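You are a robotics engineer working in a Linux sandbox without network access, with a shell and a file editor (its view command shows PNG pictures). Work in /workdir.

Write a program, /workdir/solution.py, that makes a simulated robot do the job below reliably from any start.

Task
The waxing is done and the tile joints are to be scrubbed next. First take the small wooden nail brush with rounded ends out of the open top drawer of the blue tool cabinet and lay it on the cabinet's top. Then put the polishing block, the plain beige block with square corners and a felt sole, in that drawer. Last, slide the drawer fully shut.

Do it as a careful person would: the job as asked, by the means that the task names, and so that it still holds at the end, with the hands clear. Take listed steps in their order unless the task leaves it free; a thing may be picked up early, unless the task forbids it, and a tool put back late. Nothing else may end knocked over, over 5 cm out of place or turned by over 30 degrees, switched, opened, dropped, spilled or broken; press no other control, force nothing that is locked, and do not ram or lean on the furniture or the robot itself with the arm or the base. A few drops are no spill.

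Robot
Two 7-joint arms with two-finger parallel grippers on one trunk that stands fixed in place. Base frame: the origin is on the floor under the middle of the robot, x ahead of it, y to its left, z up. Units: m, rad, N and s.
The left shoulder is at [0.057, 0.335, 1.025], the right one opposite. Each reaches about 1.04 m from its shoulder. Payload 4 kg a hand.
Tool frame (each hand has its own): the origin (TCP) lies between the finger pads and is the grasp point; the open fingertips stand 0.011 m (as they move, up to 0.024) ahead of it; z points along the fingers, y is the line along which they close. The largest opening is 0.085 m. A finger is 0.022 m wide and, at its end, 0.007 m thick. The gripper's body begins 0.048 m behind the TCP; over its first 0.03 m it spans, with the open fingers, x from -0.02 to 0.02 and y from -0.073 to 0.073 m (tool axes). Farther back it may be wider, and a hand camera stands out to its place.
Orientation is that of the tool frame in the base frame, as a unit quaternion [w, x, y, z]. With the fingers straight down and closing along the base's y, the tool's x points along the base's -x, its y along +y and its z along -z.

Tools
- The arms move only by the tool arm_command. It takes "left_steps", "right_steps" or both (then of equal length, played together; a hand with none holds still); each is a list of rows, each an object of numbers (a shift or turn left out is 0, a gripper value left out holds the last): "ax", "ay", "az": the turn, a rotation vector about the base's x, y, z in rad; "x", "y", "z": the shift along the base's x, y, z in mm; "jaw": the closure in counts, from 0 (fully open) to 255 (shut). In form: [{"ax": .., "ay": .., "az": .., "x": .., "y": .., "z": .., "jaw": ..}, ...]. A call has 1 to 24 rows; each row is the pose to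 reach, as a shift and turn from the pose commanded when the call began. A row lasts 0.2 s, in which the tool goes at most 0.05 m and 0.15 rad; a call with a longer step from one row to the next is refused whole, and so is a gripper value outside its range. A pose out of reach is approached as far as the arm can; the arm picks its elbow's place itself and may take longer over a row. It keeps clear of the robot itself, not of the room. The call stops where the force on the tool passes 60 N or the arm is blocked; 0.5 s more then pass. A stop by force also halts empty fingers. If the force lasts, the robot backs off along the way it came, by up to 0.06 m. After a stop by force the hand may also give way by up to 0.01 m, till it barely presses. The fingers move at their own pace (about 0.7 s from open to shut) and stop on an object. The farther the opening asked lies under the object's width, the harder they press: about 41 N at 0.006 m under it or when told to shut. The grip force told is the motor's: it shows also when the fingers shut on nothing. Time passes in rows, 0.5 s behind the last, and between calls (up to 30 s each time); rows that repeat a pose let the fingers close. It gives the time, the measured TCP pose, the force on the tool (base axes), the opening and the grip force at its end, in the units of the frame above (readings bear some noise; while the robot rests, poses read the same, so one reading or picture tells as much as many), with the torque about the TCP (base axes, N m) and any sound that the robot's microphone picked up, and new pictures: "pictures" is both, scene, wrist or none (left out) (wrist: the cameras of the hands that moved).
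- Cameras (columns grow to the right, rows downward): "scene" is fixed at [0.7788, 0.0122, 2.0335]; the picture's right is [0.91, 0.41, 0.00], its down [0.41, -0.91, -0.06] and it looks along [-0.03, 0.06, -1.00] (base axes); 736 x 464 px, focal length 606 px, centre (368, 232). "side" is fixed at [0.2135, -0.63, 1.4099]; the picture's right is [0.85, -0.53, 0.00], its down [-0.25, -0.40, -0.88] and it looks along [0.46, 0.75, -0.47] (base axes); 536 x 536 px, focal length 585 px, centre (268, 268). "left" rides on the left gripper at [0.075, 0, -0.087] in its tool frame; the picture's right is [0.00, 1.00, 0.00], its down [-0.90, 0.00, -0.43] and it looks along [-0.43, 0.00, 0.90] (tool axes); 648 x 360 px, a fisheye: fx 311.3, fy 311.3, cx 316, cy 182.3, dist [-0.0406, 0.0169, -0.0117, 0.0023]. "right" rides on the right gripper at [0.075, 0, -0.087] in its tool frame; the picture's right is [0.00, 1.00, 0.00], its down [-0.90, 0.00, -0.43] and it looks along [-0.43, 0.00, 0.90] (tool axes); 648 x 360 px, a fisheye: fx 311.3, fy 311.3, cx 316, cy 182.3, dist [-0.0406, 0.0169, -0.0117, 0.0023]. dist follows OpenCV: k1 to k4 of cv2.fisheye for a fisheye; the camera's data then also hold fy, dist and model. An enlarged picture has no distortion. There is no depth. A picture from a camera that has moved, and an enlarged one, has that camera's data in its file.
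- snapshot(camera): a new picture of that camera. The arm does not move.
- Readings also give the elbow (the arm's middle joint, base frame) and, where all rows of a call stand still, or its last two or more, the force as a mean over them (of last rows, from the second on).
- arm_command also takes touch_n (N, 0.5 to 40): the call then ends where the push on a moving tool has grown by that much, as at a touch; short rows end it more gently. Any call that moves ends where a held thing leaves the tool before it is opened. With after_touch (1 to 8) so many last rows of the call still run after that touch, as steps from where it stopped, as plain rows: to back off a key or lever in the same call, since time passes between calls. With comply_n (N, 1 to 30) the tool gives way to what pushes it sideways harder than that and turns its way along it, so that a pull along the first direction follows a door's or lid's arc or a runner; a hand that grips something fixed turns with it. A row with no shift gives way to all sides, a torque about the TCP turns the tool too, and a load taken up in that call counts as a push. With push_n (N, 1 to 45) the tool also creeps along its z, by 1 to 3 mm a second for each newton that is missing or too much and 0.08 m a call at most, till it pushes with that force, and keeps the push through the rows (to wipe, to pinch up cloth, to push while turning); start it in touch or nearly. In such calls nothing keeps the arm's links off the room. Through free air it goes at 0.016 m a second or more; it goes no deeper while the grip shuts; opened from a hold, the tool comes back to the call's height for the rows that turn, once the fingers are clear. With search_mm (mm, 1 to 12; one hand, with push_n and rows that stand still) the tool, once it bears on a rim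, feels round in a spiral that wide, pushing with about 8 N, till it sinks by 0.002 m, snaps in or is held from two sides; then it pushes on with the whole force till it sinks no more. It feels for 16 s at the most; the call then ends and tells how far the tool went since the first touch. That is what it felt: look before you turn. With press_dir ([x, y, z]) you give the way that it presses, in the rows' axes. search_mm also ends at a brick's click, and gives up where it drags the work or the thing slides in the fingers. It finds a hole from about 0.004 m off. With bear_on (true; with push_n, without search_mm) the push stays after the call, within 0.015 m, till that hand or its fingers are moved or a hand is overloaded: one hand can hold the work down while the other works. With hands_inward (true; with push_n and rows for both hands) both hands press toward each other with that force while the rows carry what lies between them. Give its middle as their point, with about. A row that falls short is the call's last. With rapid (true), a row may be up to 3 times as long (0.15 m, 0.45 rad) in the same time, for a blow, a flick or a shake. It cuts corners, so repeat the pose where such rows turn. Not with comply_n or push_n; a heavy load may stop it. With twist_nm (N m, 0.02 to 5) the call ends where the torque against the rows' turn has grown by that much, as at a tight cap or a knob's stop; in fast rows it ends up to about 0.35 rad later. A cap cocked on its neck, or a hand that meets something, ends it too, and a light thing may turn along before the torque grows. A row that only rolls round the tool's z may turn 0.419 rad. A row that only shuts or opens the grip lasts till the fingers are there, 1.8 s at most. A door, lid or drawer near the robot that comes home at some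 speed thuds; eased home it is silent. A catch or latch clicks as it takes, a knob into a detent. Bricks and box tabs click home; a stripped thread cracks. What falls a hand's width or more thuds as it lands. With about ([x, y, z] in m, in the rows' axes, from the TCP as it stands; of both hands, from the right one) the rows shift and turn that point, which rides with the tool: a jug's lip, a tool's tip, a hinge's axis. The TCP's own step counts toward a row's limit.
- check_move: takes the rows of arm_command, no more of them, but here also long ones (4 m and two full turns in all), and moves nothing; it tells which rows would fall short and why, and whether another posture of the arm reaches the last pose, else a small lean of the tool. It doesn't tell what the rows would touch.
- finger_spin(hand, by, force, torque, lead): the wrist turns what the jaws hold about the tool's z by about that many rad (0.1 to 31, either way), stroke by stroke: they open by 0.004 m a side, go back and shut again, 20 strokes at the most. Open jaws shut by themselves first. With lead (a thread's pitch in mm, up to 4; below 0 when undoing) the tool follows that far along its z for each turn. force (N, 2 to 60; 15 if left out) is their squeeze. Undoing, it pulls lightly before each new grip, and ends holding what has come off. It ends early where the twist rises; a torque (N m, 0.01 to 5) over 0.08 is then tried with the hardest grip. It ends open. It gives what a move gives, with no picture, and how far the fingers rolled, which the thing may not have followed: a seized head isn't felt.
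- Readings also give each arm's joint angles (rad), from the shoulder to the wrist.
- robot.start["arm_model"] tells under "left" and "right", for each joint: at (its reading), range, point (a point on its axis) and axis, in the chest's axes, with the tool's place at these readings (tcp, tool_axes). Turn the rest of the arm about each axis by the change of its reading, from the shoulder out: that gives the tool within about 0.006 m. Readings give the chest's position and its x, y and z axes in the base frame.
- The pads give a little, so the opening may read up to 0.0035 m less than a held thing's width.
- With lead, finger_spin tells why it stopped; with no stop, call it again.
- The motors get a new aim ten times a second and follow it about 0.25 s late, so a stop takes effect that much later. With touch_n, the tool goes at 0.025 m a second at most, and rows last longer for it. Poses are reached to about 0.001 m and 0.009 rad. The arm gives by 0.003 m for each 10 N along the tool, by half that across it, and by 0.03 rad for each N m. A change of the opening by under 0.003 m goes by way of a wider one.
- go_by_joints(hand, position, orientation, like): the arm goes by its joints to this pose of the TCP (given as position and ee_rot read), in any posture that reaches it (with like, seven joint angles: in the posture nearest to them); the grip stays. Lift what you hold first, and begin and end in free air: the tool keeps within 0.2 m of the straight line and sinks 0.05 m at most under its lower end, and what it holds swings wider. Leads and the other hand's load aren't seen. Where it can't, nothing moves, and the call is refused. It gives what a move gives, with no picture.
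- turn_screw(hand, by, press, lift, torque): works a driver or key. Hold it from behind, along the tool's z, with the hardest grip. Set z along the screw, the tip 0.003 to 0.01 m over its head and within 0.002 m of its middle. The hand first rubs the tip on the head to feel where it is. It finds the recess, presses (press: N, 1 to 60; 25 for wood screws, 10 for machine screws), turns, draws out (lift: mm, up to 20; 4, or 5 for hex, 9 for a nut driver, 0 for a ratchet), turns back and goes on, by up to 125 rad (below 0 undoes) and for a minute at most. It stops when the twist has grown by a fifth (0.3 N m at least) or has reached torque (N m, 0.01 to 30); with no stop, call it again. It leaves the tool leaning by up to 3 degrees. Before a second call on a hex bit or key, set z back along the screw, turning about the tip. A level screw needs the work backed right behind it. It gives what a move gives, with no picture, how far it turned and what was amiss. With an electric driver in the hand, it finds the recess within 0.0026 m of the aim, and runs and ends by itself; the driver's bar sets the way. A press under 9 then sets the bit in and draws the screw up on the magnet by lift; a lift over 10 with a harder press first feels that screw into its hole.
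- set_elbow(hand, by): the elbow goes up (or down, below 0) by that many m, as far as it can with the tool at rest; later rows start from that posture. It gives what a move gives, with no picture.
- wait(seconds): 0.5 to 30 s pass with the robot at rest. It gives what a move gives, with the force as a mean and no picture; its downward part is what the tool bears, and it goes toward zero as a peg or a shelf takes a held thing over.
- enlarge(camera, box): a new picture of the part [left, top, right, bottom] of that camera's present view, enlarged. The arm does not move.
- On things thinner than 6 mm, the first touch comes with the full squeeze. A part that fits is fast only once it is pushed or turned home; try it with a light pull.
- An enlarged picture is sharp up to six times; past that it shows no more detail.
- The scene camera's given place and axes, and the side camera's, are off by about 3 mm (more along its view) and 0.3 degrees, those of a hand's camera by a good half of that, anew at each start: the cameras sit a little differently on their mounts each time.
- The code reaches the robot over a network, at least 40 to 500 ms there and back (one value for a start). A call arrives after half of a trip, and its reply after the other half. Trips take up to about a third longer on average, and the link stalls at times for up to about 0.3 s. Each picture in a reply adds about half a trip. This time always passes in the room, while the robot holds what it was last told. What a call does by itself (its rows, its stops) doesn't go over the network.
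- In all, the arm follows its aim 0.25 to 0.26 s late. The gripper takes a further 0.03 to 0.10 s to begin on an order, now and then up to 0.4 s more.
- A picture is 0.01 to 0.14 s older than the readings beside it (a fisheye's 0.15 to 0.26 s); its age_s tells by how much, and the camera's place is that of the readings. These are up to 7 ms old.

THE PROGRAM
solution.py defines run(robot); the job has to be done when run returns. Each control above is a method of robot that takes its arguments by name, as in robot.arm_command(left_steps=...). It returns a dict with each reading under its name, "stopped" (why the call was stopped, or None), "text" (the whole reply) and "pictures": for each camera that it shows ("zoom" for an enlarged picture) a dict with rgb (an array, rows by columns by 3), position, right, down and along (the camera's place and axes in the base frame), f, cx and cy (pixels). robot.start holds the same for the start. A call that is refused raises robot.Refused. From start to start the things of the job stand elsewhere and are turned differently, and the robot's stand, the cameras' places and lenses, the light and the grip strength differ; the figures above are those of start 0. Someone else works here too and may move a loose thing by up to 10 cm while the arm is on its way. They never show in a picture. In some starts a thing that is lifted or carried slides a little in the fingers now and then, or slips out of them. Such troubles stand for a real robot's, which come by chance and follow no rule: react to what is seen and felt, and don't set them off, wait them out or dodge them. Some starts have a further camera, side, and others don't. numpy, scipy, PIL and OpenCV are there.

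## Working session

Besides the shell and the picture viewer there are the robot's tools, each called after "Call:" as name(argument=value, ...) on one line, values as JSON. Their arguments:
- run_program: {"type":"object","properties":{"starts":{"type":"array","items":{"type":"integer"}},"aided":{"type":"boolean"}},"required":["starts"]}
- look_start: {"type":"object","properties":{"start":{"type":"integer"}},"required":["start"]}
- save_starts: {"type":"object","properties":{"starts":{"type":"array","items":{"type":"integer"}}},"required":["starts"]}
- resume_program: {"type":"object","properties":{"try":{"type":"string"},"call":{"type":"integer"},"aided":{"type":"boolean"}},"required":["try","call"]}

Start 0 reads:
time_s: 0.0
left_position: [0.4084, 0.2117, 1.148]
left_ee_rot: [0.0, 0.0, 1.0, 0.0]
left_force: [0.4, -1.2, 0.4]
left_wrist_torque: [-0.01, 0.01, 0.01]
left_opening: 0.0849
left_grip_force: 0.0
left_joint angles: [-0.539, 0.302, -1.203, 1.368, 0.283, 1.658, 2.519]
left_elbow: [0.1579, 0.3988, 1.4284]
right_position: [0.3654, -0.0903, 1.1861]
right_ee_rot: [0.0, 0.0, 1.0, 0.0]
right_force: [-0.5, 0.0, 0.1]
right_wrist_torque: [0.0, 0.02, -0.04]
right_opening: 0.0853
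right_grip_force: 0.0
right_joint angles: [0.623, 0.19, -0.052, 1.196, 0.01, 1.754, 2.47]
right_elbow: [0.1292, -0.2871, 1.4367]
chest position: [-0.0001, 0.0001, 1.0246]
chest axes: [[1.0, 0.0, 0.0], [0.0, 1.0, 0.0], [0.0, 0.0, 1.0]]
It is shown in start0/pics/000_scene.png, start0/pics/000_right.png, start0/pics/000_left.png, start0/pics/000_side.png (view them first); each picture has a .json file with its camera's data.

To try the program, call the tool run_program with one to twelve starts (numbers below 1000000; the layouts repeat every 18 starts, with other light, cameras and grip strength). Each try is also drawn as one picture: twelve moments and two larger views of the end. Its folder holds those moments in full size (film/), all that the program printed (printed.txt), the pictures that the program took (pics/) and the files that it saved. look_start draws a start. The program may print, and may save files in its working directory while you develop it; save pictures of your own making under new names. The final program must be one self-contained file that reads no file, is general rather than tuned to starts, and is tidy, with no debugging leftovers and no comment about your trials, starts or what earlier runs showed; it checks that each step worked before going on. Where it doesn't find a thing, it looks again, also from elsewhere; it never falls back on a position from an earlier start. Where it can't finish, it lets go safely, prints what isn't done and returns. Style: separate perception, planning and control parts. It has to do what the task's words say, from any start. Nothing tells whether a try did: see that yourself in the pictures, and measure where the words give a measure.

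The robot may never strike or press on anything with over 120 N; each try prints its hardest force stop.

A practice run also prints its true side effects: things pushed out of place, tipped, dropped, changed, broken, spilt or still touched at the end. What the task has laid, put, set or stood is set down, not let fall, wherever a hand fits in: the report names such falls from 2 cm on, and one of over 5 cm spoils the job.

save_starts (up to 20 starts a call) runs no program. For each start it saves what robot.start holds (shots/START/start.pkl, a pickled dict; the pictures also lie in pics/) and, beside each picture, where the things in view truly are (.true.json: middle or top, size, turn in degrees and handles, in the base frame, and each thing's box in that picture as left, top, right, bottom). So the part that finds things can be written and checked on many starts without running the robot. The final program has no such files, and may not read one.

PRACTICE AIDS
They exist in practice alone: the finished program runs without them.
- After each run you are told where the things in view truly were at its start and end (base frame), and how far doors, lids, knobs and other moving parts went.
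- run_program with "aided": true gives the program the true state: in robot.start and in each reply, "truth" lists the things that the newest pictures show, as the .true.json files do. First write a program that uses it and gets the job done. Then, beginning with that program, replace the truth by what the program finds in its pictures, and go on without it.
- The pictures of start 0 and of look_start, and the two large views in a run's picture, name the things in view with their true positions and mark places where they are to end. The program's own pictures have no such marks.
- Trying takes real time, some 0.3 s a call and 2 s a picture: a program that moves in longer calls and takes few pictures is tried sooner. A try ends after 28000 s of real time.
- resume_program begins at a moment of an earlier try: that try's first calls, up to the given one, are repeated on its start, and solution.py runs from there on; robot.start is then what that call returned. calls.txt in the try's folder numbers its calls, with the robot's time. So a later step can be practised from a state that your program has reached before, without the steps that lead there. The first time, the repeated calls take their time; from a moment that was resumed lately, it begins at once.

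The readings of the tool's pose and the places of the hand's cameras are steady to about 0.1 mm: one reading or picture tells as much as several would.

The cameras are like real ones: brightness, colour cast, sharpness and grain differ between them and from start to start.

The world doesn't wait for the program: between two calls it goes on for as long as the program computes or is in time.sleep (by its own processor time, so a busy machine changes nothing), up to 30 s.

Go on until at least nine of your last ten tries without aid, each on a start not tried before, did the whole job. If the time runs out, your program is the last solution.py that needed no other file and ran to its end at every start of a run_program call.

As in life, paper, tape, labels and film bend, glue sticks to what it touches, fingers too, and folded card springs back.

```bash
cd /workdir; ls -laR . | head -50; cat start0/pics/*.json; nproc; free -g; python3 -c "import sys, numpy, scipy, cv2, PIL; print(sys.version, numpy.__version__, scipy.__version__, cv2.__version__, PIL.__version__)"; pip list 2>/dev/null
```

```text
.:
total 16
drwxr-xr-x  4 agent agent 4096 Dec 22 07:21 .
drwxr-xr-x 22 root  root  4096 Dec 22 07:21 ..
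drwxr-xr-x  2 agent agent 4096 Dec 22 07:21 pics
drwxr-xr-x  3 agent agent 4096 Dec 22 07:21 start0

./pics:
total 8
drwxr-xr-x 2 agent agent 4096 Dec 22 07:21 .
drwxr-xr-x 4 agent agent 4096 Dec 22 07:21 ..

./start0:
total 12
drwxr-xr-x 3 agent agent 4096 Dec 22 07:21 .
drwxr-xr-x 4 agent agent 4096 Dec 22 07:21 ..
drwxr-xr-x 2 agent agent 4096 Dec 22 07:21 pics

./start0/pics:
total 1348
drwxr-xr-x 2 agent agent   4096 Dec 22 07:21 .
drwxr-xr-x 3 agent agent   4096 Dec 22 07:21 ..
-rw-r--r-- 1 agent agent    272 Jan  1  1970 000_left.json
-rw-r--r-- 1 agent agent 263682 Jan  1  1970 000_left.png
-rw-r--r-- 1 agent agent    271 Jan  1  1970 000_right.json
-rw-r--r-- 1 agent agent 270690 Jan  1  1970 000_right.png
-rw-r--r-- 1 agent agent    195 Jan  1  1970 000_scene.json
-rw-r--r-- 1 agent agent 440764 Jan  1  1970 000_scene.png
-rw-r--r-- 1 agent agent    192 Jan  1  1970 000_side.json
-rw-r--r-- 1 agent agent 370628 Jan  1  1970 000_side.png
{"position": [0.3333, 0.2128, 1.2356], "right": [0.0008, 1.0, -0.0003], "down": [0.9023, -0.0006, 0.431], "along": [0.431, -0.0007, -0.9023], "f": 311.3, "cx": 316.0, "cy": 182.3, "fy": 311.3, "dist": [-0.0406, 0.0169, -0.0117, 0.0023], "model": "fisheye", "age_s": 0.258}{"position": [0.2907, -0.0896, 1.272], "right": [0.0009, 1.0, -0.0], "down": [0.9025, -0.0008, 0.4306], "along": [0.4306, -0.0004, -0.9025], "f": 311.3, "cx": 316.0, "cy": 182.3, "fy": 311.3, "dist": [-0.0406, 0.0169, -0.0117, 0.0023], "model": "fisheye", "age_s": 0.198}{"position": [0.7788, 0.0122, 2.0335], "right": [0.9131, 0.4078, 0.0], "down": [0.407, -0.9113, -0.0629], "along": [-0.0257, 0.0574, -0.998], "f": 606.3, "cx": 368.0, "cy": 232.0, "age_s": 0.067}{"position": [0.2135, -0.63, 1.4099], "right": [0.8502, -0.5264, 0.0], "down": [-0.25, -0.4038, -0.88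], "along": [0.4632, 0.7482, -0.475], "f": 584.8, "cx": 268.0, "cy": 268.0, "age_s": 0.063}2
               total        used        free      shared  buff/cache   available
Mem:               3           0           3           0           0           3
Swap:              0           0           0
3.13.15 (main, Aug  5 2026, 12:25:43) [GCC 15.3.0] 2.3.5 1.16.1 4.12.0 12.3.0
```

View /workdir/start0/pics/000_scene.png

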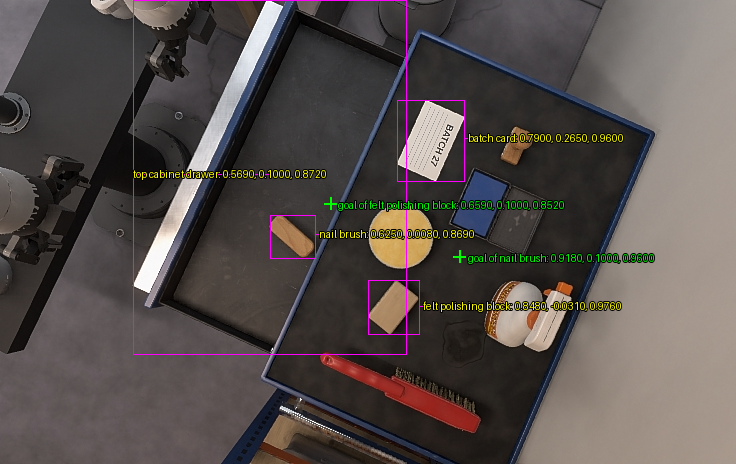

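View /workdir/start0/pics/000_side.png

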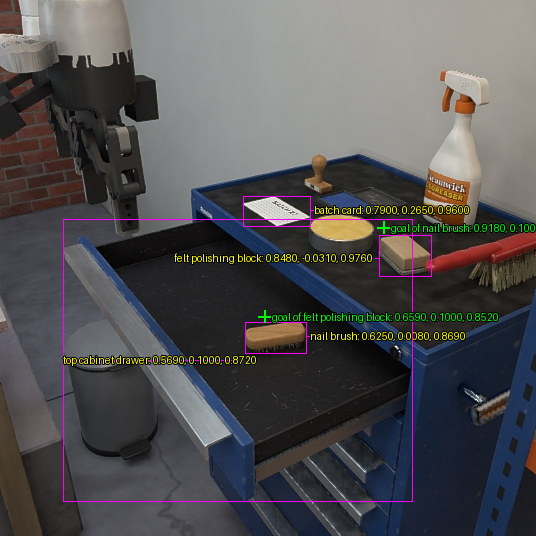

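View /workdir/start0/pics/000_left.png

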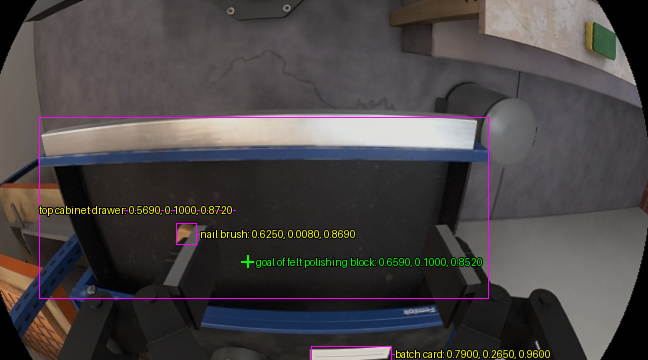

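View /workdir/start0/pics/000_right.png

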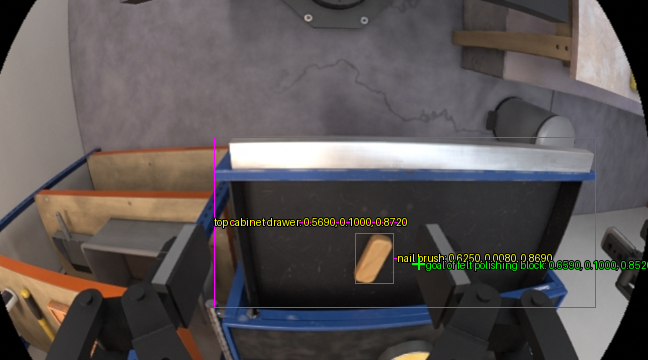

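Call:
save_starts(starts=[0,1,2,3,4,5,6,7,8,9,10,11,12,13,14,15,16,17])

```text
shots/0: start.pkl, pics/000_scene.true.json, pics/000_right.true.json, pics/000_left.true.json, pics/000_side.true.json
shots/1: start.pkl, pics/000_scene.true.json, pics/000_right.true.json, pics/000_left.true.json, pics/000_side.true.json
shots/2: start.pkl, pics/000_scene.true.json, pics/000_right.true.json, pics/000_left.true.json, pics/000_side.true.json
shots/3: start.pkl, pics/000_scene.true.json, pics/000_right.true.json, pics/000_left.true.json, pics/000_side.true.json
shots/4: start.pkl, pics/000_scene.true.json, pics/000_right.true.json, pics/000_left.true.json, pics/000_side.true.json
shots/5: start.pkl, pics/000_scene.true.json, pics/000_right.true.json, pics/000_left.true.json, pics/000_side.true.json
shots/6: start.pkl, pics/000_scene.true.json, pics/000_right.true.json, pics/000_left.true.json, pics/000_side.true.json
shots/7: start.pkl, pics/000_scene.true.json, pics/000_right.true.json, pics/000_left.true.json, pics/000_side.true.json
shots/8: start.pkl, pics/000_scene.true.json, pics/000_right.true.json, pics/000_left.true.json, pics/000_side.true.json
shots/9: start.pkl, pics/000_scene.true.json, pics/000_right.true.json, pics/000_left.true.json, pics/000_side.true.json
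shots/10: start.pkl, pics/000_scene.true.json, pics/000_right.true.json, pics/000_left.true.json, pics/000_side.true.json
shots/11: start.pkl, pics/000_scene.true.json, pics/000_right.true.json, pics/000_left.true.json, pics/000_side.true.json
shots/12: start.pkl, pics/000_scene.true.json, pics/000_right.true.json, pics/000_left.true.json, pics/000_side.true.json
shots/13: start.pkl, pics/000_scene.true.json, pics/000_right.true.json, pics/000_left.true.json, pics/000_side.true.json
shots/14: start.pkl, pics/000_scene.true.json, pics/000_right.true.json, pics/000_left.true.json, pics/000_side.true.json
shots/15: start.pkl, pics/000_scene.true.json, pics/000_right.true.json, pics/000_left.true.json, pics/000_side.true.json
shots/16: start.pkl, pics/000_scene.true.json, pics/000_right.true.json, pics/000_left.true.json, pics/000_side.true.json
shots/17: start.pkl, pics/000_scene.true.json, pics/000_right.true.json, pics/000_left.true.json, pics/000_side.true.json
```

```bash
cd /workdir; ls -R shots/0 shots/1; for f in shots/0/pics/*.true.json; do echo $f; cat $f; echo; done; python3 -c "
import pickle
d=pickle.load(open('shots/0/start.pkl','rb'))
for k,v in d.items():
    if k=='pictures':
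        for c,p in v.items(): print(c,{a:(b if a!='rgb' else b.shape) for a,b in p.items()})
    else: print(k,repr(v))
"
```

```text
shots/0:
pics
start.pkl

shots/0/pics:
000_left.json
000_left.png
000_left.true.json
000_right.json
000_right.png
000_right.true.json
000_scene.json
000_scene.png
000_scene.true.json
000_side.json
000_side.png
000_side.true.json

shots/1:
pics
start.pkl

shots/1/pics:
000_left.json
000_left.png
000_left.true.json
000_right.json
000_right.png
000_right.true.json
000_scene.json
000_scene.png
000_scene.true.json
000_side.json
000_side.png
000_side.true.json
shots/0/pics/000_left.true.json
{"time_s": 0.0, "things": [{"name": "nail brush", "centre": [0.625, 0.008, 0.869], "size": [0.095, 0.036, 0.034], "yaw": 163.0, "tilt": 0, "foot_top_z": [0.852, 0.886], "box": [176, 223, 196, 244]}, {"name": "cabinet top", "top": [0.918, 0.1, 0.96], "size": [0.656, 0.436], "yaw": -90.0}, {"name": "felt polishing block", "centre": [0.848, -0.031, 0.976], "size": [0.08, 0.05, 0.032], "yaw": -105.0, "tilt": 0, "foot_top_z": [0.96, 0.992]}, {"name": "top cabinet drawer inside", "top": [0.659, 0.1, 0.852], "size": [0.6, 0.402], "yaw": -90.0}, {"name": "top cabinet drawer", "centre": [0.569, 0.1, 0.872], "handles": [[0.406, 0.1, 0.912]], "moves": "slides", "axis": [-1.0, 0.0, 0.0], "now": 0.25, "shut_open": [0.0, 0.375], "box": [39, 117, 488, 298]}, {"name": "batch card", "centre": [0.79, 0.265, 0.96], "size": [0.127, 0.076, 0.001], "yaw": -90.0, "tilt": 0, "foot_top_z": [0.96, 0.961], "box": [311, 346, 391, 368]}]}
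shots/0/pics/000_right.true.json
{"time_s": 0.0, "things": [{"name": "nail brush", "centre": [0.625, 0.008, 0.869], "size": [0.095, 0.036, 0.034], "yaw": 163.0, "tilt": 0, "foot_top_z": [0.852, 0.886], "box": [355, 233, 393, 283]}, {"name": "cabinet top", "top": [0.918, 0.1, 0.96], "size": [0.656, 0.436], "yaw": -90.0}, {"name": "felt polishing block", "centre": [0.848, -0.031, 0.976], "size": [0.08, 0.05, 0.032], "yaw": -105.0, "tilt": 0, "foot_top_z": [0.96, 0.992]}, {"name": "top cabinet drawer inside", "top": [0.659, 0.1, 0.852], "size": [0.6, 0.402], "yaw": -90.0}, {"name": "top cabinet drawer", "centre": [0.569, 0.1, 0.872], "handles": [[0.406, 0.1, 0.912]], "moves": "slides", "axis": [-1.0, 0.0, 0.0], "now": 0.25, "shut_open": [0.0, 0.375], "box": [214, 137, 595, 307]}, {"name": "batch card", "centre": [0.79, 0.265, 0.96], "size": [0.127, 0.076, 0.001], "yaw": -90.0, "tilt": 0, "foot_top_z": [0.96, 0.961]}]}
shots/0/pics/000_scene.true.json
{"time_s": 0.0, "things": [{"name": "nail brush", "centre": [0.625, 0.008, 0.869], "size": [0.095, 0.036, 0.034], "yaw": 163.0, "tilt": 0, "foot_top_z": [0.852, 0.886], "box": [270, 215, 315, 258]}, {"name": "cabinet top", "top": [0.918, 0.1, 0.96], "size": [0.656, 0.436], "yaw": -90.0}, {"name": "felt polishing block", "centre": [0.848, -0.031, 0.976], "size": [0.08, 0.05, 0.032], "yaw": -105.0, "tilt": 0, "foot_top_z": [0.96, 0.992], "box": [368, 280, 419, 334]}, {"name": "top cabinet drawer inside", "top": [0.659, 0.1, 0.852], "size": [0.6, 0.402], "yaw": -90.0}, {"name": "top cabinet drawer", "centre": [0.569, 0.1, 0.872], "handles": [[0.406, 0.1, 0.912]], "moves": "slides", "axis": [-1.0, 0.0, 0.0], "now": 0.25, "shut_open": [0.0, 0.375], "box": [133, 0, 406, 354]}, {"name": "batch card", "centre": [0.79, 0.265, 0.96], "size":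 [0.127, 0.076, 0.001], "yaw": -90.0, "tilt": 0, "foot_top_z": [0.96, 0.961], "box": [397, 100, 464, 181]}]}
shots/0/pics/000_side.true.json
{"time_s": 0.0, "things": [{"name": "nail brush", "centre": [0.625, 0.008, 0.869], "size": [0.095, 0.036, 0.034], "yaw": 163.0, "tilt": 0, "foot_top_z": [0.852, 0.886], "box": [245, 322, 306, 353]}, {"name": "cabinet top", "top": [0.918, 0.1, 0.96], "size": [0.656, 0.436], "yaw": -90.0}, {"name": "felt polishing block", "centre": [0.848, -0.031, 0.976], "size": [0.08, 0.05, 0.032], "yaw": -105.0, "tilt": 0, "foot_top_z": [0.96, 0.992], "box": [379, 235, 431, 276]}, {"name": "top cabinet drawer inside", "top": [0.659, 0.1, 0.852], "size": [0.6, 0.402], "yaw": -90.0}, {"name": "top cabinet drawer", "centre": [0.569, 0.1, 0.872], "handles": [[0.406, 0.1, 0.912]], "moves": "slides", "axis": [-1.0, 0.0, 0.0], "now": 0.25, "shut_open": [0.0, 0.375], "box": [63, 219, 412, 501]}, {"name": "batch card", "centre": [0.79, 0.265, 0.96], "size": [0.127, 0.076, 0.001], "yaw": -90.0, "tilt": 0, "foot_top_z": [0.96, 0.961], "box": [243, 196, 310, 226]}]}
stopped None
text 'time_s: 0.0\nleft_position: [0.4084, 0.2117, 1.148]\nleft_ee_rot: [0.0, 0.0, 1.0, 0.0]\nleft_force: [0.4, -1.2, 0.4]\nleft_wrist_torque: [-0.01, 0.01, 0.01]\nleft_opening: 0.0849\nleft_grip_force: 0.0\nleft_joint angles: [-0.539, 0.302, -1.203, 1.368, 0.283, 1.658, 2.519]\nleft_elbow: [0.1579, 0.3988, 1.4284]\nright_position: [0.3654, -0.0903, 1.1861]\nright_ee_rot: [0.0, 0.0, 1.0, 0.0]\nright_force: [-0.5, 0.0, 0.1]\nright_wrist_torque: [0.0, 0.02, -0.04]\nright_opening: 0.0853\nright_grip_force: 0.0\nright_joint angles: [0.623, 0.19, -0.052, 1.196, 0.01, 1.754, 2.47]\nright_elbow: [0.1292, -0.2871, 1.4367]\nchest position: [-0.0001, 0.0001, 1.0246]\nchest axes: [[1.0, 0.0, 0.0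], [0.0, 1.0, 0.0], [0.0, 0.0, 1.0]]'
time_s 0.0
left_position [0.4084, 0.2117, 1.148]
left_ee_rot [0.0, 0.0, 1.0, 0.0]
left_force [0.4, -1.2, 0.4]
left_wrist_torque [-0.01, 0.01, 0.01]
left_opening 0.0849
left_grip_force 0.0
left_joint angles [-0.539, 0.302, -1.203, 1.368, 0.283, 1.658, 2.519]
left_elbow [0.1579, 0.3988, 1.4284]
right_position [0.3654, -0.0903, 1.1861]
right_ee_rot [0.0, 0.0, 1.0, 0.0]
right_force [-0.5, 0.0, 0.1]
right_wrist_torque [0.0, 0.02, -0.04]
right_opening 0.0853
right_grip_force 0.0
right_joint angles [0.623, 0.19, -0.052, 1.196, 0.01, 1.754, 2.47]
right_elbow [0.1292, -0.2871, 1.4367]
chest position [-0.0001, 0.0001, 1.0246]
chest axes [[1.0, 0.0, 0.0], [0.0, 1.0, 0.0], [0.0, 0.0, 1.0]]
scene {'position': array([0.7788, 0.0122, 2.0335]), 'right': array([0.9131, 0.4078, 0.    ]), 'down': array([ 0.407 , -0.9113, -0.0629]), 'along': array([-0.0257,  0.0574, -0.998 ]), 'f': 606.3, 'cx': 368.0, 'cy': 232.0, 'age_s': 0.067, 'rgb': (464, 736, 3)}
right {'position': array([ 0.2907, -0.0896,  1.272 ]), 'right': array([ 9.e-04,  1.e+00, -0.e+00]), 'down': array([ 9.025e-01, -8.000e-04,  4.306e-01]), 'along': array([ 4.306e-01, -4.000e-04, -9.025e-01]), 'f': 311.3, 'cx': 316.0, 'cy': 182.3, 'fy': 311.3, 'dist': array([-0.0406,  0.0169, -0.0117,  0.0023]), 'model': 'fisheye', 'age_s': 0.198, 'rgb': (360, 648, 3)}
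left {'position': array([0.3333, 0.2128, 1.2356]), 'right': array([ 8.e-04,  1.e+00, -3.e-04]), 'down': array([ 9.023e-01, -6.000e-04,  4.310e-01]), 'along': array([ 4.310e-01, -7.000e-04, -9.023e-01]), 'f': 311.3, 'cx': 316.0, 'cy': 182.3, 'fy': 311.3, 'dist': array([-0.0406,  0.0169, -0.0117,  0.0023]), 'model': 'fisheye', 'age_s': 0.258, 'rgb': (360, 648, 3)}
side {'position': array([ 0.2135, -0.63  ,  1.4099]), 'right': array([ 0.8502, -0.5264,  0.    ]), 'down': array([-0.25  , -0.4038, -0.88  ]), 'along': array([ 0.4632,  0.7482, -0.475 ]), 'f': 584.8, 'cx': 268.0, 'cy': 268.0, 'age_s': 0.063, 'rgb': (536, 536, 3)}
arm_model {'left': {'at': [-0.53948, 0.30194, -1.20306, 1.36816, 0.28222, 1.65806, 2.51921], 'range': [[-3.05433, 3.05433], [-2.19911, 2.19911], [-3.05433, 3.05433], [0.03491, 2.53073], [-3.05433, 3.05433], [-2.04204, 2.04204], [-3.05433, 3.05433]], 'point': [[0.06, 0.33, -0.1284], [0.0572, 0.3346, 0.0], [0.1076, 0.3722, 0.2009], [0.1576, 0.3995, 0.4035], [0.3226, 0.2735, 0.4235], [0.4082, 0.2118, 0.4327], [0.4082, 0.2117, 0.2653]], 'axis': [[0.0, 0.0, -1.0], [-0.5136, 0.858, 0.0], [0.2551, 0.1527, 0.9548], [0.5797, 0.7661, -0.2775], [0.8093, -0.5808, 0.0874], [0.583, 0.8124, 0.0], [0.0001, -0.0001, -1.0]], 'slides': [False, False, False, False, False, False, False], 'tcp': [0.4082, 0.2117, 0.1232], 'tool_axes': [[-1.0, 0.0, -0.0001], [0.0, 1.0, -0.0001], [0.0001, -0.0001, -1.0]]}, 'right': {'at': [0.62273, 0.19076, -0.05271, 1.19625, 0.01012, 1.75475, 2.46894], 'range': [[-3.05433, 3.05433], [-2.19911, 2.19911], [-3.05433, 3.05433], [0.03491, 2.53073], [-3.05433, 3.05433], [-2.04204, 2.04204], [-3.05433, 3.05433]], 'point': [[0.06, -0.33, -0.1284], [0.0631, -0.3344, 0.0], [0.0993, -0.3163, 0.2066], [0.1277, -0.288, 0.4132], [0.284, -0.1554, 0.4514], [0.3653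, -0.0904, 0.4708], [0.3652, -0.0902, 0.3033]], 'axis': [[0.0, 0.0, 1.0], [-0.5833, 0.8122, 0.0], [-0.154, -0.1106, -0.9819], [-0.6245, 0.781, 0.01], [-0.769, -0.6125, -0.183], [-0.623, 0.7822, 0.0], [-0.0001, -0.0001, 1.0]], 'slides': [False, False, False, False, False, False, False], 'tcp': [0.3653, -0.0902, 0.1613], 'tool_axes': [[-1.0, 0.0001, -0.0001], [0.0001, 1.0, 0.0001], [0.0001, 0.0001, -1.0]]}}
```

```bash
cd /workdir; mkdir -p dev; cat > dev/overview.py <<'E'
import pickle, json, sys, numpy as np, cv2, glob
starts=[int(a) for a in sys.argv[1:]]
for s in starts:
    d=pickle.load(open(f'shots/{s}/start.pkl','rb'))
    T={}
    for f in glob.glob(f'shots/{s}/pics/*.true.json'):
        for t in json.load(open(f))['things']: T[t['name']]=t
    print('==',s,list(d['pictures']),d['left_position'],d['right_position'],d['left_ee_rot'],d['right_ee_rot'],d['chest position'])
    p=d['pictures']['scene']; print('   scene',p['position'],p['along'],p['f'],p['rgb'].shape, p.get('dist'))
    for n,t in T.items(): print('   ',{k:v for k,v in t.items() if k not in('box','moves','tilt')})
E
python3 dev/overview.py $(seq 0 17)
```

```text
== 0 ['scene', 'right', 'left', 'side'] [0.4084, 0.2117, 1.148] [0.3654, -0.0903, 1.1861] [0.0, 0.0, 1.0, 0.0] [0.0, 0.0, 1.0, 0.0] [-0.0001, 0.0001, 1.0246]
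   scene [0.7788 0.0122 2.0335] [-0.0257  0.0574 -0.998 ] 606.3 (464, 736, 3) None
    {'name': 'nail brush', 'centre': [0.625, 0.008, 0.869], 'size': [0.095, 0.036, 0.034], 'yaw': 163.0, 'foot_top_z': [0.852, 0.886]}
    {'name': 'cabinet top', 'top': [0.918, 0.1, 0.96], 'size': [0.656, 0.436], 'yaw': -90.0}
    {'name': 'felt polishing block', 'centre': [0.848, -0.031, 0.976], 'size': [0.08, 0.05, 0.032], 'yaw': -105.0, 'foot_top_z': [0.96, 0.992]}
    {'name': 'top cabinet drawer inside', 'top': [0.659, 0.1, 0.852], 'size': [0.6, 0.402], 'yaw': -90.0}
    {'name': 'top cabinet drawer', 'centre': [0.569, 0.1, 0.872], 'handles': [[0.406, 0.1, 0.912]], 'axis': [-1.0, 0.0, 0.0], 'now': 0.25, 'shut_open': [0.0, 0.375]}
    {'name': 'batch card', 'centre': [0.79, 0.265, 0.96], 'size': [0.127, 0.076, 0.001], 'yaw': -90.0, 'foot_top_z': [0.96, 0.961]}
== 1 ['scene', 'right', 'left', 'side'] [0.3596, 0.2865, 1.1734] [0.3664, -0.085, 1.1481] [0.0, 0.0, 1.0, 0.0] [0.0, 0.0, 1.0, 0.0] [0.0001, -0.0, 1.0248]
   scene [0.6523 0.1227 2.0429] [ 0.0303  0.0679 -0.9972] 433.8 (464, 736, 3) None
    {'name': 'nail brush', 'centre': [0.585, 0.279, 0.869], 'size': [0.095, 0.036, 0.034], 'yaw': 142.0, 'foot_top_z': [0.852, 0.886]}
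    {'name': 'cabinet top', 'top': [0.918, 0.15, 0.96], 'size': [0.656, 0.436], 'yaw': -90.0}
    {'name': 'felt polishing block', 'centre': [0.903, 0.04, 0.976], 'size': [0.08, 0.05, 0.032], 'yaw': 64.0, 'foot_top_z': [0.96, 0.992]}
    {'name': 'top cabinet drawer inside', 'top': [0.659, 0.15, 0.852], 'size': [0.6, 0.402], 'yaw': -90.0}
    {'name': 'top cabinet drawer', 'centre': [0.569, 0.15, 0.872], 'handles': [[0.406, 0.15, 0.912]], 'axis': [-1.0, 0.0, 0.0], 'now': 0.25, 'shut_open': [0.0, 0.375]}
== 2 ['scene', 'right', 'left', 'side'] [0.3464, 0.147, 1.17] [0.4233, -0.1801, 1.148] [0.0, 0.0, 1.0, 0.0] [0.0, 0.0, 1.0, 0.0] [0.0, 0.0001, 1.0246]
   scene [0.8955 0.1113 2.0668] [-0.1301 -0.0371 -0.9908] 379.1 (464, 736, 3) None
    {'name': 'nail brush', 'centre': [0.561, -0.03, 0.869], 'size': [0.095, 0.036, 0.034], 'yaw': -29.0, 'foot_top_z': [0.852, 0.886]}
    {'name': 'cabinet top', 'top': [0.968, 0.1, 0.96], 'size': [0.656, 0.436], 'yaw': -90.0}
    {'name': 'felt polishing block', 'centre': [0.894, -0.061, 0.976], 'size': [0.08, 0.05, 0.032], 'yaw': -51.0, 'foot_top_z': [0.96, 0.992]}
    {'name': 'top cabinet drawer inside', 'top': [0.709, 0.1, 0.852], 'size': [0.6, 0.402], 'yaw': -90.0}
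    {'name': 'top cabinet drawer', 'centre': [0.619, 0.1, 0.872], 'handles': [[0.456, 0.1, 0.912]], 'axis': [-1.0, 0.0, 0.0], 'now': 0.25, 'shut_open': [0.0, 0.375]}
== 3 ['scene', 'right', 'left', 'side'] [0.3802, 0.2585, 1.148] [0.361, -0.1066, 1.1479] [0.0, 0.0, 1.0, 0.0] [0.0, 0.0, 1.0, 0.0] [0.0001, 0.0, 1.0248]
   scene [0.9284 0.0833 2.044 ] [-0.2296  0.1253 -0.9652] 602.8 (464, 736, 3) None
    {'name': 'nail brush', 'centre': [0.683, 0.131, 0.869], 'size': [0.095, 0.036, 0.034], 'yaw': -98.0, 'foot_top_z': [0.852, 0.886]}
    {'name': 'cabinet top', 'top': [0.968, 0.15, 0.96], 'size': [0.656, 0.436], 'yaw': -90.0}
    {'name': 'felt polishing block', 'centre': [0.811, -0.02, 0.976], 'size': [0.08, 0.05, 0.032], 'yaw': 4.0, 'foot_top_z': [0.96, 0.992]}
    {'name': 'top cabinet drawer inside', 'top': [0.709, 0.15, 0.852], 'size': [0.6, 0.402], 'yaw': -90.0}
    {'name': 'top cabinet drawer', 'centre': [0.619, 0.15, 0.872], 'handles': [[0.456, 0.15, 0.912]], 'axis': [-1.0, 0.0, 0.0], 'now': 0.25, 'shut_open': [0.0, 0.375]}
== 4 ['scene', 'right', 'left', 'side'] [0.4018, 0.2236, 1.1483] [0.3671, -0.0824, 1.148] [0.001, 0.0, 1.0, -0.001] [0.0, 0.0, 1.0, 0.0] [-0.0001, 0.0, 1.0247]
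   scene [0.83   0.0924 2.0559] [-0.1663  0.0959 -0.9814] 580.2 (464, 736, 3) None
    {'name': 'nail brush', 'centre': [0.548, 0.231, 0.869], 'size': [0.095, 0.036, 0.034], 'yaw': 87.0, 'foot_top_z': [0.852, 0.886]}
    {'name': 'cabinet top', 'top': [0.918, 0.1, 0.96], 'size': [0.656, 0.436], 'yaw': -90.0}
    {'name': 'felt polishing block', 'centre': [0.803, 0.011, 0.976], 'size': [0.08, 0.05, 0.032], 'yaw': 2.0, 'foot_top_z': [0.96, 0.992]}
    {'name': 'top cabinet drawer inside', 'top': [0.659, 0.1, 0.852], 'size': [0.6, 0.402], 'yaw': -90.0}
    {'name': 'top cabinet drawer', 'centre': [0.569, 0.1, 0.872], 'handles': [[0.406, 0.1, 0.912]], 'axis': [-1.0, 0.0, 0.0], 'now': 0.25, 'shut_open': [0.0, 0.375]}
    {'name': 'batch card', 'centre': [0.745, 0.3, 0.96], 'size': [0.127, 0.076, 0.001], 'yaw': -90.0, 'foot_top_z': [0.96, 0.961]}
    {'name': 'paste wax tin', 'centre': [0.765, 0.12, 0.974], 'size': [0.11, 0.11, 0.029], 'yaw': 0.0, 'foot_top_z': [0.96, 0.989]}
== 5 ['scene', 'right', 'left', 'side'] [0.3794, 0.2596, 1.1802] [0.3705, -0.0661, 1.1745] [0.0, 0.0, 1.0, 0.0] [0.0, 0.0, 1.0, 0.0] [0.0, -0.0001, 1.0247]
   scene [0.7964 0.4487 2.0021] [-0.0967 -0.2552 -0.962 ] 470.2 (464, 736, 3) None
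    {'name': 'nail brush', 'centre': [0.531, 0.226, 0.869], 'size': [0.095, 0.036, 0.034], 'yaw': 49.0, 'foot_top_z': [0.852, 0.886]}
    {'name': 'cabinet top', 'top': [0.918, 0.1, 0.96], 'size': [0.656, 0.436], 'yaw': -90.0}
    {'name': 'felt polishing block', 'centre': [0.929, -0.007, 0.976], 'size': [0.08, 0.05, 0.032], 'yaw': -128.0, 'foot_top_z': [0.96, 0.992]}
    {'name': 'top cabinet drawer inside', 'top': [0.659, 0.1, 0.852], 'size': [0.6, 0.402], 'yaw': -90.0}
    {'name': 'top cabinet drawer', 'centre': [0.569, 0.1, 0.872], 'handles': [[0.406, 0.1, 0.912]], 'axis': [-1.0, 0.0, 0.0], 'now': 0.25, 'shut_open': [0.0, 0.375]}
== 6 ['scene', 'right', 'left', 'side'] [0.3219, 0.1944, 1.197] [0.365, -0.0909, 1.186] [0.0, 0.0, 1.0, 0.0] [0.0, 0.0, 1.0, 0.0] [0.0001, 0.0002, 1.0248]
   scene [ 0.8455 -0.2755  2.0008] [-0.108   0.3324 -0.9369] 616.4 (464, 736, 3) None
    {'name': 'nail brush', 'centre': [0.557, 0.278, 0.869], 'size': [0.095, 0.036, 0.034], 'yaw': 54.0, 'foot_top_z': [0.852, 0.886]}
    {'name': 'cabinet top', 'top': [0.968, 0.1, 0.96], 'size': [0.656, 0.436], 'yaw': -90.0}
    {'name': 'felt polishing block', 'centre': [0.867, -0.079, 0.976], 'size': [0.08, 0.05, 0.032], 'yaw': 4.0, 'foot_top_z': [0.96, 0.992]}
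    {'name': 'top cabinet drawer inside', 'top': [0.709, 0.1, 0.852], 'size': [0.6, 0.402], 'yaw': -90.0}
    {'name': 'top cabinet drawer', 'centre': [0.619, 0.1, 0.872], 'handles': [[0.456, 0.1, 0.912]], 'axis': [-1.0, 0.0, 0.0], 'now': 0.25, 'shut_open': [0.0, 0.375]}
== 7 ['scene', 'right', 'left', 'side'] [0.4011, 0.2248, 1.148] [0.3406, -0.1601, 1.1824] [0.0, 0.0, 1.0, 0.0] [0.0, 0.0, 1.0, 0.0] [-0.0, -0.0, 1.0249]
   scene [0.6092 0.1372 2.0536] [ 0.1269 -0.0642 -0.9898] 637.4 (464, 736, 3) None
    {'name': 'nail brush', 'centre': [0.694, -0.081, 0.869], 'size': [0.095, 0.036, 0.034], 'yaw': -172.0, 'foot_top_z': [0.852, 0.886]}
    {'name': 'cabinet top', 'top': [0.968, 0.1, 0.96], 'size': [0.656, 0.436], 'yaw': -90.0}
    {'name': 'felt polishing block', 'centre': [0.832, -0.066, 0.976], 'size': [0.08, 0.05, 0.032], 'yaw': 51.0, 'foot_top_z': [0.96, 0.992]}
    {'name': 'top cabinet drawer inside', 'top': [0.709, 0.1, 0.852], 'size': [0.6, 0.402], 'yaw': -90.0}
    {'name': 'top cabinet drawer', 'centre': [0.619, 0.1, 0.872], 'handles': [[0.456, 0.1, 0.912]], 'axis': [-1.0, 0.0, 0.0], 'now': 0.25, 'shut_open': [0.0, 0.375]}
== 8 ['scene', 'right', 'left', 'side'] [0.317, 0.2027, 1.2363] [0.362, -0.1024, 1.1481] [0.0, 0.0, 1.0, 0.0] [0.0, 0.0, 1.0, 0.0] [-0.0001, 0.0001, 1.0249]
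   scene [0.8986 0.1818 2.0375] [-0.1631 -0.006  -0.9866] 371.8 (464, 736, 3) None
    {'name': 'nail brush', 'centre': [0.58, -0.072, 0.869], 'size': [0.095, 0.036, 0.034], 'yaw': 168.0, 'foot_top_z': [0.852, 0.886]}
    {'name': 'cabinet top', 'top': [0.918, 0.1, 0.96], 'size': [0.656, 0.436], 'yaw': -90.0}
    {'name': 'felt polishing block', 'centre': [0.808, -0.042, 0.976], 'size': [0.08, 0.05, 0.032], 'yaw': -113.0, 'foot_top_z': [0.96, 0.992]}
    {'name': 'top cabinet drawer inside', 'top': [0.659, 0.1, 0.852], 'size': [0.6, 0.402], 'yaw': -90.0}
    {'name': 'top cabinet drawer', 'centre': [0.569, 0.1, 0.872], 'handles': [[0.406, 0.1, 0.912]], 'axis': [-1.0, 0.0, 0.0], 'now': 0.25, 'shut_open': [0.0, 0.375]}
== 9 ['scene', 'right', 'left', 'side'] [0.329, 0.1822, 1.1836] [0.3575, -0.1171, 1.148] [0.0, 0.0, 1.0, 0.0] [0.0, 0.0, 1.0, 0.0] [-0.0, 0.0, 1.0247]
   scene [0.9293 0.1146 2.0487] [-0.2127 -0.0104 -0.9771] 419.8 (464, 736, 3) None
    {'name': 'nail brush', 'centre': [0.517, -0.057, 0.869], 'size': [0.095, 0.036, 0.034], 'yaw': 5.0, 'foot_top_z': [0.852, 0.886]}
    {'name': 'cabinet top', 'top': [0.918, 0.1, 0.96], 'size': [0.656, 0.436], 'yaw': -90.0}
    {'name': 'felt polishing block', 'centre': [0.732, 0.112, 0.976], 'size': [0.08, 0.05, 0.032], 'yaw': 98.0, 'foot_top_z': [0.96, 0.992]}
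    {'name': 'top cabinet drawer inside', 'top': [0.659, 0.1, 0.852], 'size': [0.6, 0.402], 'yaw': -90.0}
    {'name': 'top cabinet drawer', 'centre': [0.569, 0.1, 0.872], 'handles': [[0.406, 0.1, 0.912]], 'axis': [-1.0, 0.0, 0.0], 'now': 0.25, 'shut_open': [0.0, 0.375]}
== 10 ['scene', 'right', 'left', 'side'] [0.4269, 0.1709, 1.1485] [0.3566, -0.1194, 1.1478] [0.0, -0.001, 1.0, -0.001] [0.0, 0.0, 1.0, 0.0] [0.0001, 0.0002, 1.0248]
   scene [1.0678 0.064  1.9851] [-0.3106 -0.0562 -0.9489] 367.1 (464, 736, 3) None
    {'name': 'nail brush', 'centre': [0.462, -0.003, 0.869], 'size': [0.095, 0.036, 0.034], 'yaw': -122.0, 'foot_top_z': [0.852, 0.886]}
    {'name': 'cabinet top', 'top': [0.861, -0.154, 0.96], 'size': [0.656, 0.436], 'yaw': -135.0}
    {'name': 'felt polishing block', 'centre': [0.618, -0.141, 0.976], 'size': [0.08, 0.05, 0.032], 'yaw': -161.0, 'foot_top_z': [0.96, 0.992]}
    {'name': 'top cabinet drawer inside', 'top': [0.678, 0.029, 0.852], 'size': [0.6, 0.402], 'yaw': -135.0}
    {'name': 'top cabinet drawer', 'centre': [0.615, 0.093, 0.872], 'handles': [[0.499, 0.208, 0.912]], 'axis': [-0.71, 0.71, 0.0], 'now': 0.25, 'shut_open': [0.0, 0.375]}
    {'name': 'paste wax tin', 'centre': [0.751, -0.111, 0.974], 'size': [0.11, 0.11, 0.029], 'yaw': -45.0, 'foot_top_z': [0.96, 0.989]}
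    {'name': 'hand brush', 'centre': [0.679, -0.325, 0.999], 'size': [0.284, 0.036, 0.078], 'yaw': -45.0, 'foot_top_z': [0.96, 1.038], 'handles': [[0.619, -0.265, 1.023]]}
== 11 ['scene', 'right', 'left', 'side'] [0.3301, 0.1807, 1.1836] [0.3708, -0.0632, 1.1779] [0.0, 0.0, 1.0, 0.0] [0.0, 0.0, 1.0, 0.0] [0.0, -0.0, 1.0248]
   scene [0.5703 0.2276 2.0352] [ 0.1172 -0.0289 -0.9927] 567.2 (464, 736, 3) None
    {'name': 'nail brush', 'centre': [0.576, 0.027, 0.869], 'size': [0.095, 0.036, 0.034], 'yaw': -122.0, 'foot_top_z': [0.852, 0.886]}
    {'name': 'cabinet top', 'top': [0.918, 0.15, 0.96], 'size': [0.656, 0.436], 'yaw': -90.0}
    {'name': 'felt polishing block', 'centre': [0.87, -0.012, 0.976], 'size': [0.08, 0.05, 0.032], 'yaw': 3.0, 'foot_top_z': [0.96, 0.992]}
    {'name': 'top cabinet drawer inside', 'top': [0.659, 0.15, 0.852], 'size': [0.6, 0.402], 'yaw': -90.0}
    {'name': 'top cabinet drawer', 'centre': [0.569, 0.15, 0.872], 'handles': [[0.406, 0.15, 0.912]], 'axis': [-1.0, 0.0, 0.0], 'now': 0.25, 'shut_open': [0.0, 0.375]}
== 12 ['scene', 'right', 'left', 'side'] [0.3812, 0.257, 1.1902] [0.3598, -0.1088, 1.1479] [0.0, 0.0, 1.0, 0.0] [0.0, 0.0, 1.0, 0.0] [-0.0001, 0.0, 1.0248]
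   scene [ 0.9921 -0.0799  2.0064] [-0.2655  0.2715 -0.9251] 594.8 (464, 736, 3) None
    {'name': 'nail brush', 'centre': [0.652, 0.26, 0.869], 'size': [0.095, 0.036, 0.034], 'yaw': 100.0, 'foot_top_z': [0.852, 0.886]}
    {'name': 'cabinet top', 'top': [0.968, 0.15, 0.96], 'size': [0.656, 0.436], 'yaw': -90.0}
    {'name': 'felt polishing block', 'centre': [0.888, -0.021, 0.976], 'size': [0.08, 0.05, 0.032], 'yaw': -84.0, 'foot_top_z': [0.96, 0.992]}
    {'name': 'top cabinet drawer inside', 'top': [0.709, 0.15, 0.852], 'size': [0.6, 0.402], 'yaw': -90.0}
    {'name': 'top cabinet drawer', 'centre': [0.619, 0.15, 0.872], 'handles': [[0.456, 0.15, 0.912]], 'axis': [-1.0, 0.0, 0.0], 'now': 0.25, 'shut_open': [0.0, 0.375]}
== 13 ['scene', 'right', 'left', 'side'] [0.3914, 0.2416, 1.1481] [0.3685, -0.0753, 1.178] [0.0, 0.0, 1.0, 0.0] [0.0, 0.0, 1.0, 0.0] [-0.0002, 0.0, 1.0247]
   scene [0.7908 0.5149 1.9709] [-0.0722 -0.3165 -0.9459] 477.2 (464, 736, 3) None
    {'name': 'nail brush', 'centre': [0.598, -0.01, 0.869], 'size': [0.095, 0.036, 0.034], 'yaw': 119.0, 'foot_top_z': [0.852, 0.886]}
    {'name': 'cabinet top', 'top': [0.918, 0.15, 0.96], 'size': [0.656, 0.436], 'yaw': -90.0}
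    {'name': 'felt polishing block', 'centre': [0.732, 0.086, 0.976], 'size': [0.08, 0.05, 0.032], 'yaw': -75.0, 'foot_top_z': [0.96, 0.992]}
    {'name': 'top cabinet drawer inside', 'top': [0.659, 0.15, 0.852], 'size': [0.6, 0.402], 'yaw': -90.0}
    {'name': 'top cabinet drawer', 'centre': [0.569, 0.15, 0.872], 'handles': [[0.406, 0.15, 0.912]], 'axis': [-1.0, 0.0, 0.0], 'now': 0.25, 'shut_open': [0.0, 0.375]}
== 14 ['scene', 'right', 'left', 'side'] [0.3274, 0.185, 1.1881] [0.3656, -0.0882, 1.148] [0.0, 0.0, 1.0, 0.0] [0.0, 0.0, 1.0, 0.0] [-0.0001, 0.0002, 1.025]
   scene [0.6969 0.4529 1.9858] [ 0.0055 -0.305  -0.9523] 637.4 (464, 736, 3) None
    {'name': 'nail brush', 'centre': [0.618, 0.302, 0.869], 'size': [0.095, 0.036, 0.034], 'yaw': -35.0, 'foot_top_z': [0.852, 0.886]}
    {'name': 'cabinet top', 'top': [0.918, 0.1, 0.96], 'size': [0.656, 0.436], 'yaw': -90.0}
    {'name': 'felt polishing block', 'centre': [0.944, 0.019, 0.976], 'size': [0.08, 0.05, 0.032], 'yaw': -177.0, 'foot_top_z': [0.96, 0.992]}
    {'name': 'top cabinet drawer inside', 'top': [0.659, 0.1, 0.852], 'size': [0.6, 0.402], 'yaw': -90.0}
    {'name': 'top cabinet drawer', 'centre': [0.569, 0.1, 0.872], 'handles': [[0.406, 0.1, 0.912]], 'axis': [-1.0, 0.0, 0.0], 'now': 0.25, 'shut_open': [0.0, 0.375]}
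== 15 ['scene', 'right', 'left', 'side'] [0.3451, 0.4199, 1.2138] [0.4592, 0.0223, 1.1478] [0.0, 0.0, 1.0, 0.0] [0.0, 0.0, 1.0, 0.0] [-0.0001, -0.0003, 1.0249]
   scene [0.6243 0.3249 2.0409] [-0.1721  0.1897 -0.9667] 566.1 (464, 736, 3) None
    {'name': 'nail brush', 'centre': [0.335, 0.529, 0.869], 'size': [0.095, 0.036, 0.034], 'yaw': 97.0, 'foot_top_z': [0.852, 0.886]}
    {'name': 'cabinet top', 'top': [0.649, 0.72, 0.96], 'size': [0.656, 0.436], 'yaw': -45.0}
    {'name': 'felt polishing block', 'centre': [0.732, 0.578, 0.976], 'size': [0.08, 0.05, 0.032], 'yaw': -130.0, 'foot_top_z': [0.96, 0.992]}
    {'name': 'top cabinet drawer inside', 'top': [0.466, 0.537, 0.852], 'size': [0.6, 0.402], 'yaw': -45.0}
    {'name': 'top cabinet drawer', 'centre': [0.403, 0.473, 0.872], 'handles': [[0.287, 0.358, 0.912]], 'axis': [-0.71, -0.71, 0.0], 'now': 0.25, 'shut_open': [0.0, 0.375]}
    {'name': 'paste wax tin', 'centre': [0.603, 0.614, 0.974], 'size': [0.11, 0.11, 0.029], 'yaw': 45.0, 'foot_top_z': [0.96, 0.989]}
    {'name': 'batch card', 'centre': [0.461, 0.727, 0.96], 'size': [0.127, 0.076, 0.001], 'yaw': -45.0, 'foot_top_z': [0.96, 0.961]}
== 16 ['scene', 'right', 'left', 'side'] [0.3913, 0.2413, 1.1819] [0.3655, -0.0893, 1.1979] [0.001, 0.0, 1.0, -0.001] [0.0, 0.0, 1.0, 0.0] [-0.0, -0.0001, 1.0249]
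   scene [ 0.8182 -0.0946  2.0039] [-0.0661  0.2109 -0.9753] 637.4 (464, 736, 3) None
    {'name': 'nail brush', 'centre': [0.65, 0.017, 0.869], 'size': [0.095, 0.036, 0.034], 'yaw': -23.0, 'foot_top_z': [0.852, 0.886]}
    {'name': 'cabinet top', 'top': [0.918, 0.15, 0.96], 'size': [0.656, 0.436], 'yaw': -90.0}
    {'name': 'felt polishing block', 'centre': [0.915, -0.012, 0.976], 'size': [0.08, 0.05, 0.032], 'yaw': 110.0, 'foot_top_z': [0.96, 0.992]}
    {'name': 'top cabinet drawer inside', 'top': [0.659, 0.15, 0.852], 'size': [0.6, 0.402], 'yaw': -90.0}
    {'name': 'top cabinet drawer', 'centre': [0.569, 0.15, 0.872], 'handles': [[0.406, 0.15, 0.912]], 'axis': [-1.0, 0.0, 0.0], 'now': 0.25, 'shut_open': [0.0, 0.375]}
    {'name': 'paste wax tin', 'centre': [0.752, 0.17, 0.974], 'size': [0.11, 0.11, 0.029], 'yaw': 0.0, 'foot_top_z': [0.96, 0.989]}
    {'name': 'batch card', 'centre': [0.737, 0.35, 0.96], 'size': [0.127, 0.076, 0.001], 'yaw': -90.0, 'foot_top_z': [0.96, 0.961]}
== 17 ['scene', 'right', 'left', 'side'] [0.4573, -0.0504, 1.1479] [0.3509, -0.4149, 1.1721] [0.0, 0.0, 1.0, 0.0] [0.001, 0.0, 1.0, 0.0] [-0.0, 0.0001, 1.0246]
   scene [ 0.569  -0.4608  2.0791] [-0.0694 -0.1716 -0.9827] 474.9 (464, 736, 3) None
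    {'name': 'nail brush', 'centre': [0.485, -0.438, 0.869], 'size': [0.095, 0.036, 0.034], 'yaw': 129.0, 'foot_top_z': [0.852, 0.886]}
    {'name': 'cabinet top', 'top': [0.5, -0.718, 0.96], 'size': [0.656, 0.436], 'yaw': 180.0}
    {'name': 'felt polishing block', 'centre': [0.339, -0.878, 0.976], 'size': [0.08, 0.05, 0.032], 'yaw': -152.0, 'foot_top_z': [0.96, 0.992]}
    {'name': 'top cabinet drawer inside', 'top': [0.5, -0.459, 0.852], 'size': [0.6, 0.402], 'yaw': -180.0}
    {'name': 'top cabinet drawer', 'centre': [0.5, -0.369, 0.872], 'handles': [[0.5, -0.206, 0.912]], 'axis': [0.0, 1.0, 0.0], 'now': 0.25, 'shut_open': [0.0, 0.375]}
    {'name': 'paste wax tin', 'centre': [0.52, -0.671, 0.974], 'size': [0.11, 0.11, 0.029], 'yaw': -90.0, 'foot_top_z': [0.96, 0.989]}
    {'name': 'hand brush', 'centre': [0.25, -0.71, 0.999], 'size': [0.284, 0.036, 0.078], 'yaw': -90.0, 'foot_top_z': [0.96, 1.038], 'handles': [[0.25, -0.625, 1.023]]}
```

```bash
cd /workdir; cat > dev/montage.py <<'E'
import pickle, sys, numpy as np, cv2
cam=sys.argv[1]; out=sys.argv[2]; cols=int(sys.argv[3]); starts=[int(a) for a in sys.argv[4:]]
ims=[]
for s in starts:
    d=pickle.load(open(f'shots/{s}/start.pkl','rb'))
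    if cam in d['pictures']:
        im=d['pictures'][cam]['rgb'][:,:,::-1].copy()
        cv2.putText(im,str(s),(5,25),0,0.9,(0,255,0),2); ims.append(im)
H=max(i.shape[0] for i in ims); W=max(i.shape[1] for i in ims)
rows=(len(ims)+cols-1)//cols
M=np.zeros((rows*H,cols*W,3),np.uint8)
for k,i in enumerate(ims): M[k//cols*H:k//cols*H+i.shape[0],k%cols*W:k%cols*W+i.shape[1]]=i
cv2.imwrite(out,M)
E
python3 dev/montage.py scene dev/m0.png 2 0 1 2 3 4 5; python3 dev/montage.py scene dev/m1.png 2 6 7 8 9 10 11; python3 dev/montage.py scene dev/m2.png 2 12 13 14 15 16 17
```

```text
(no output)
```

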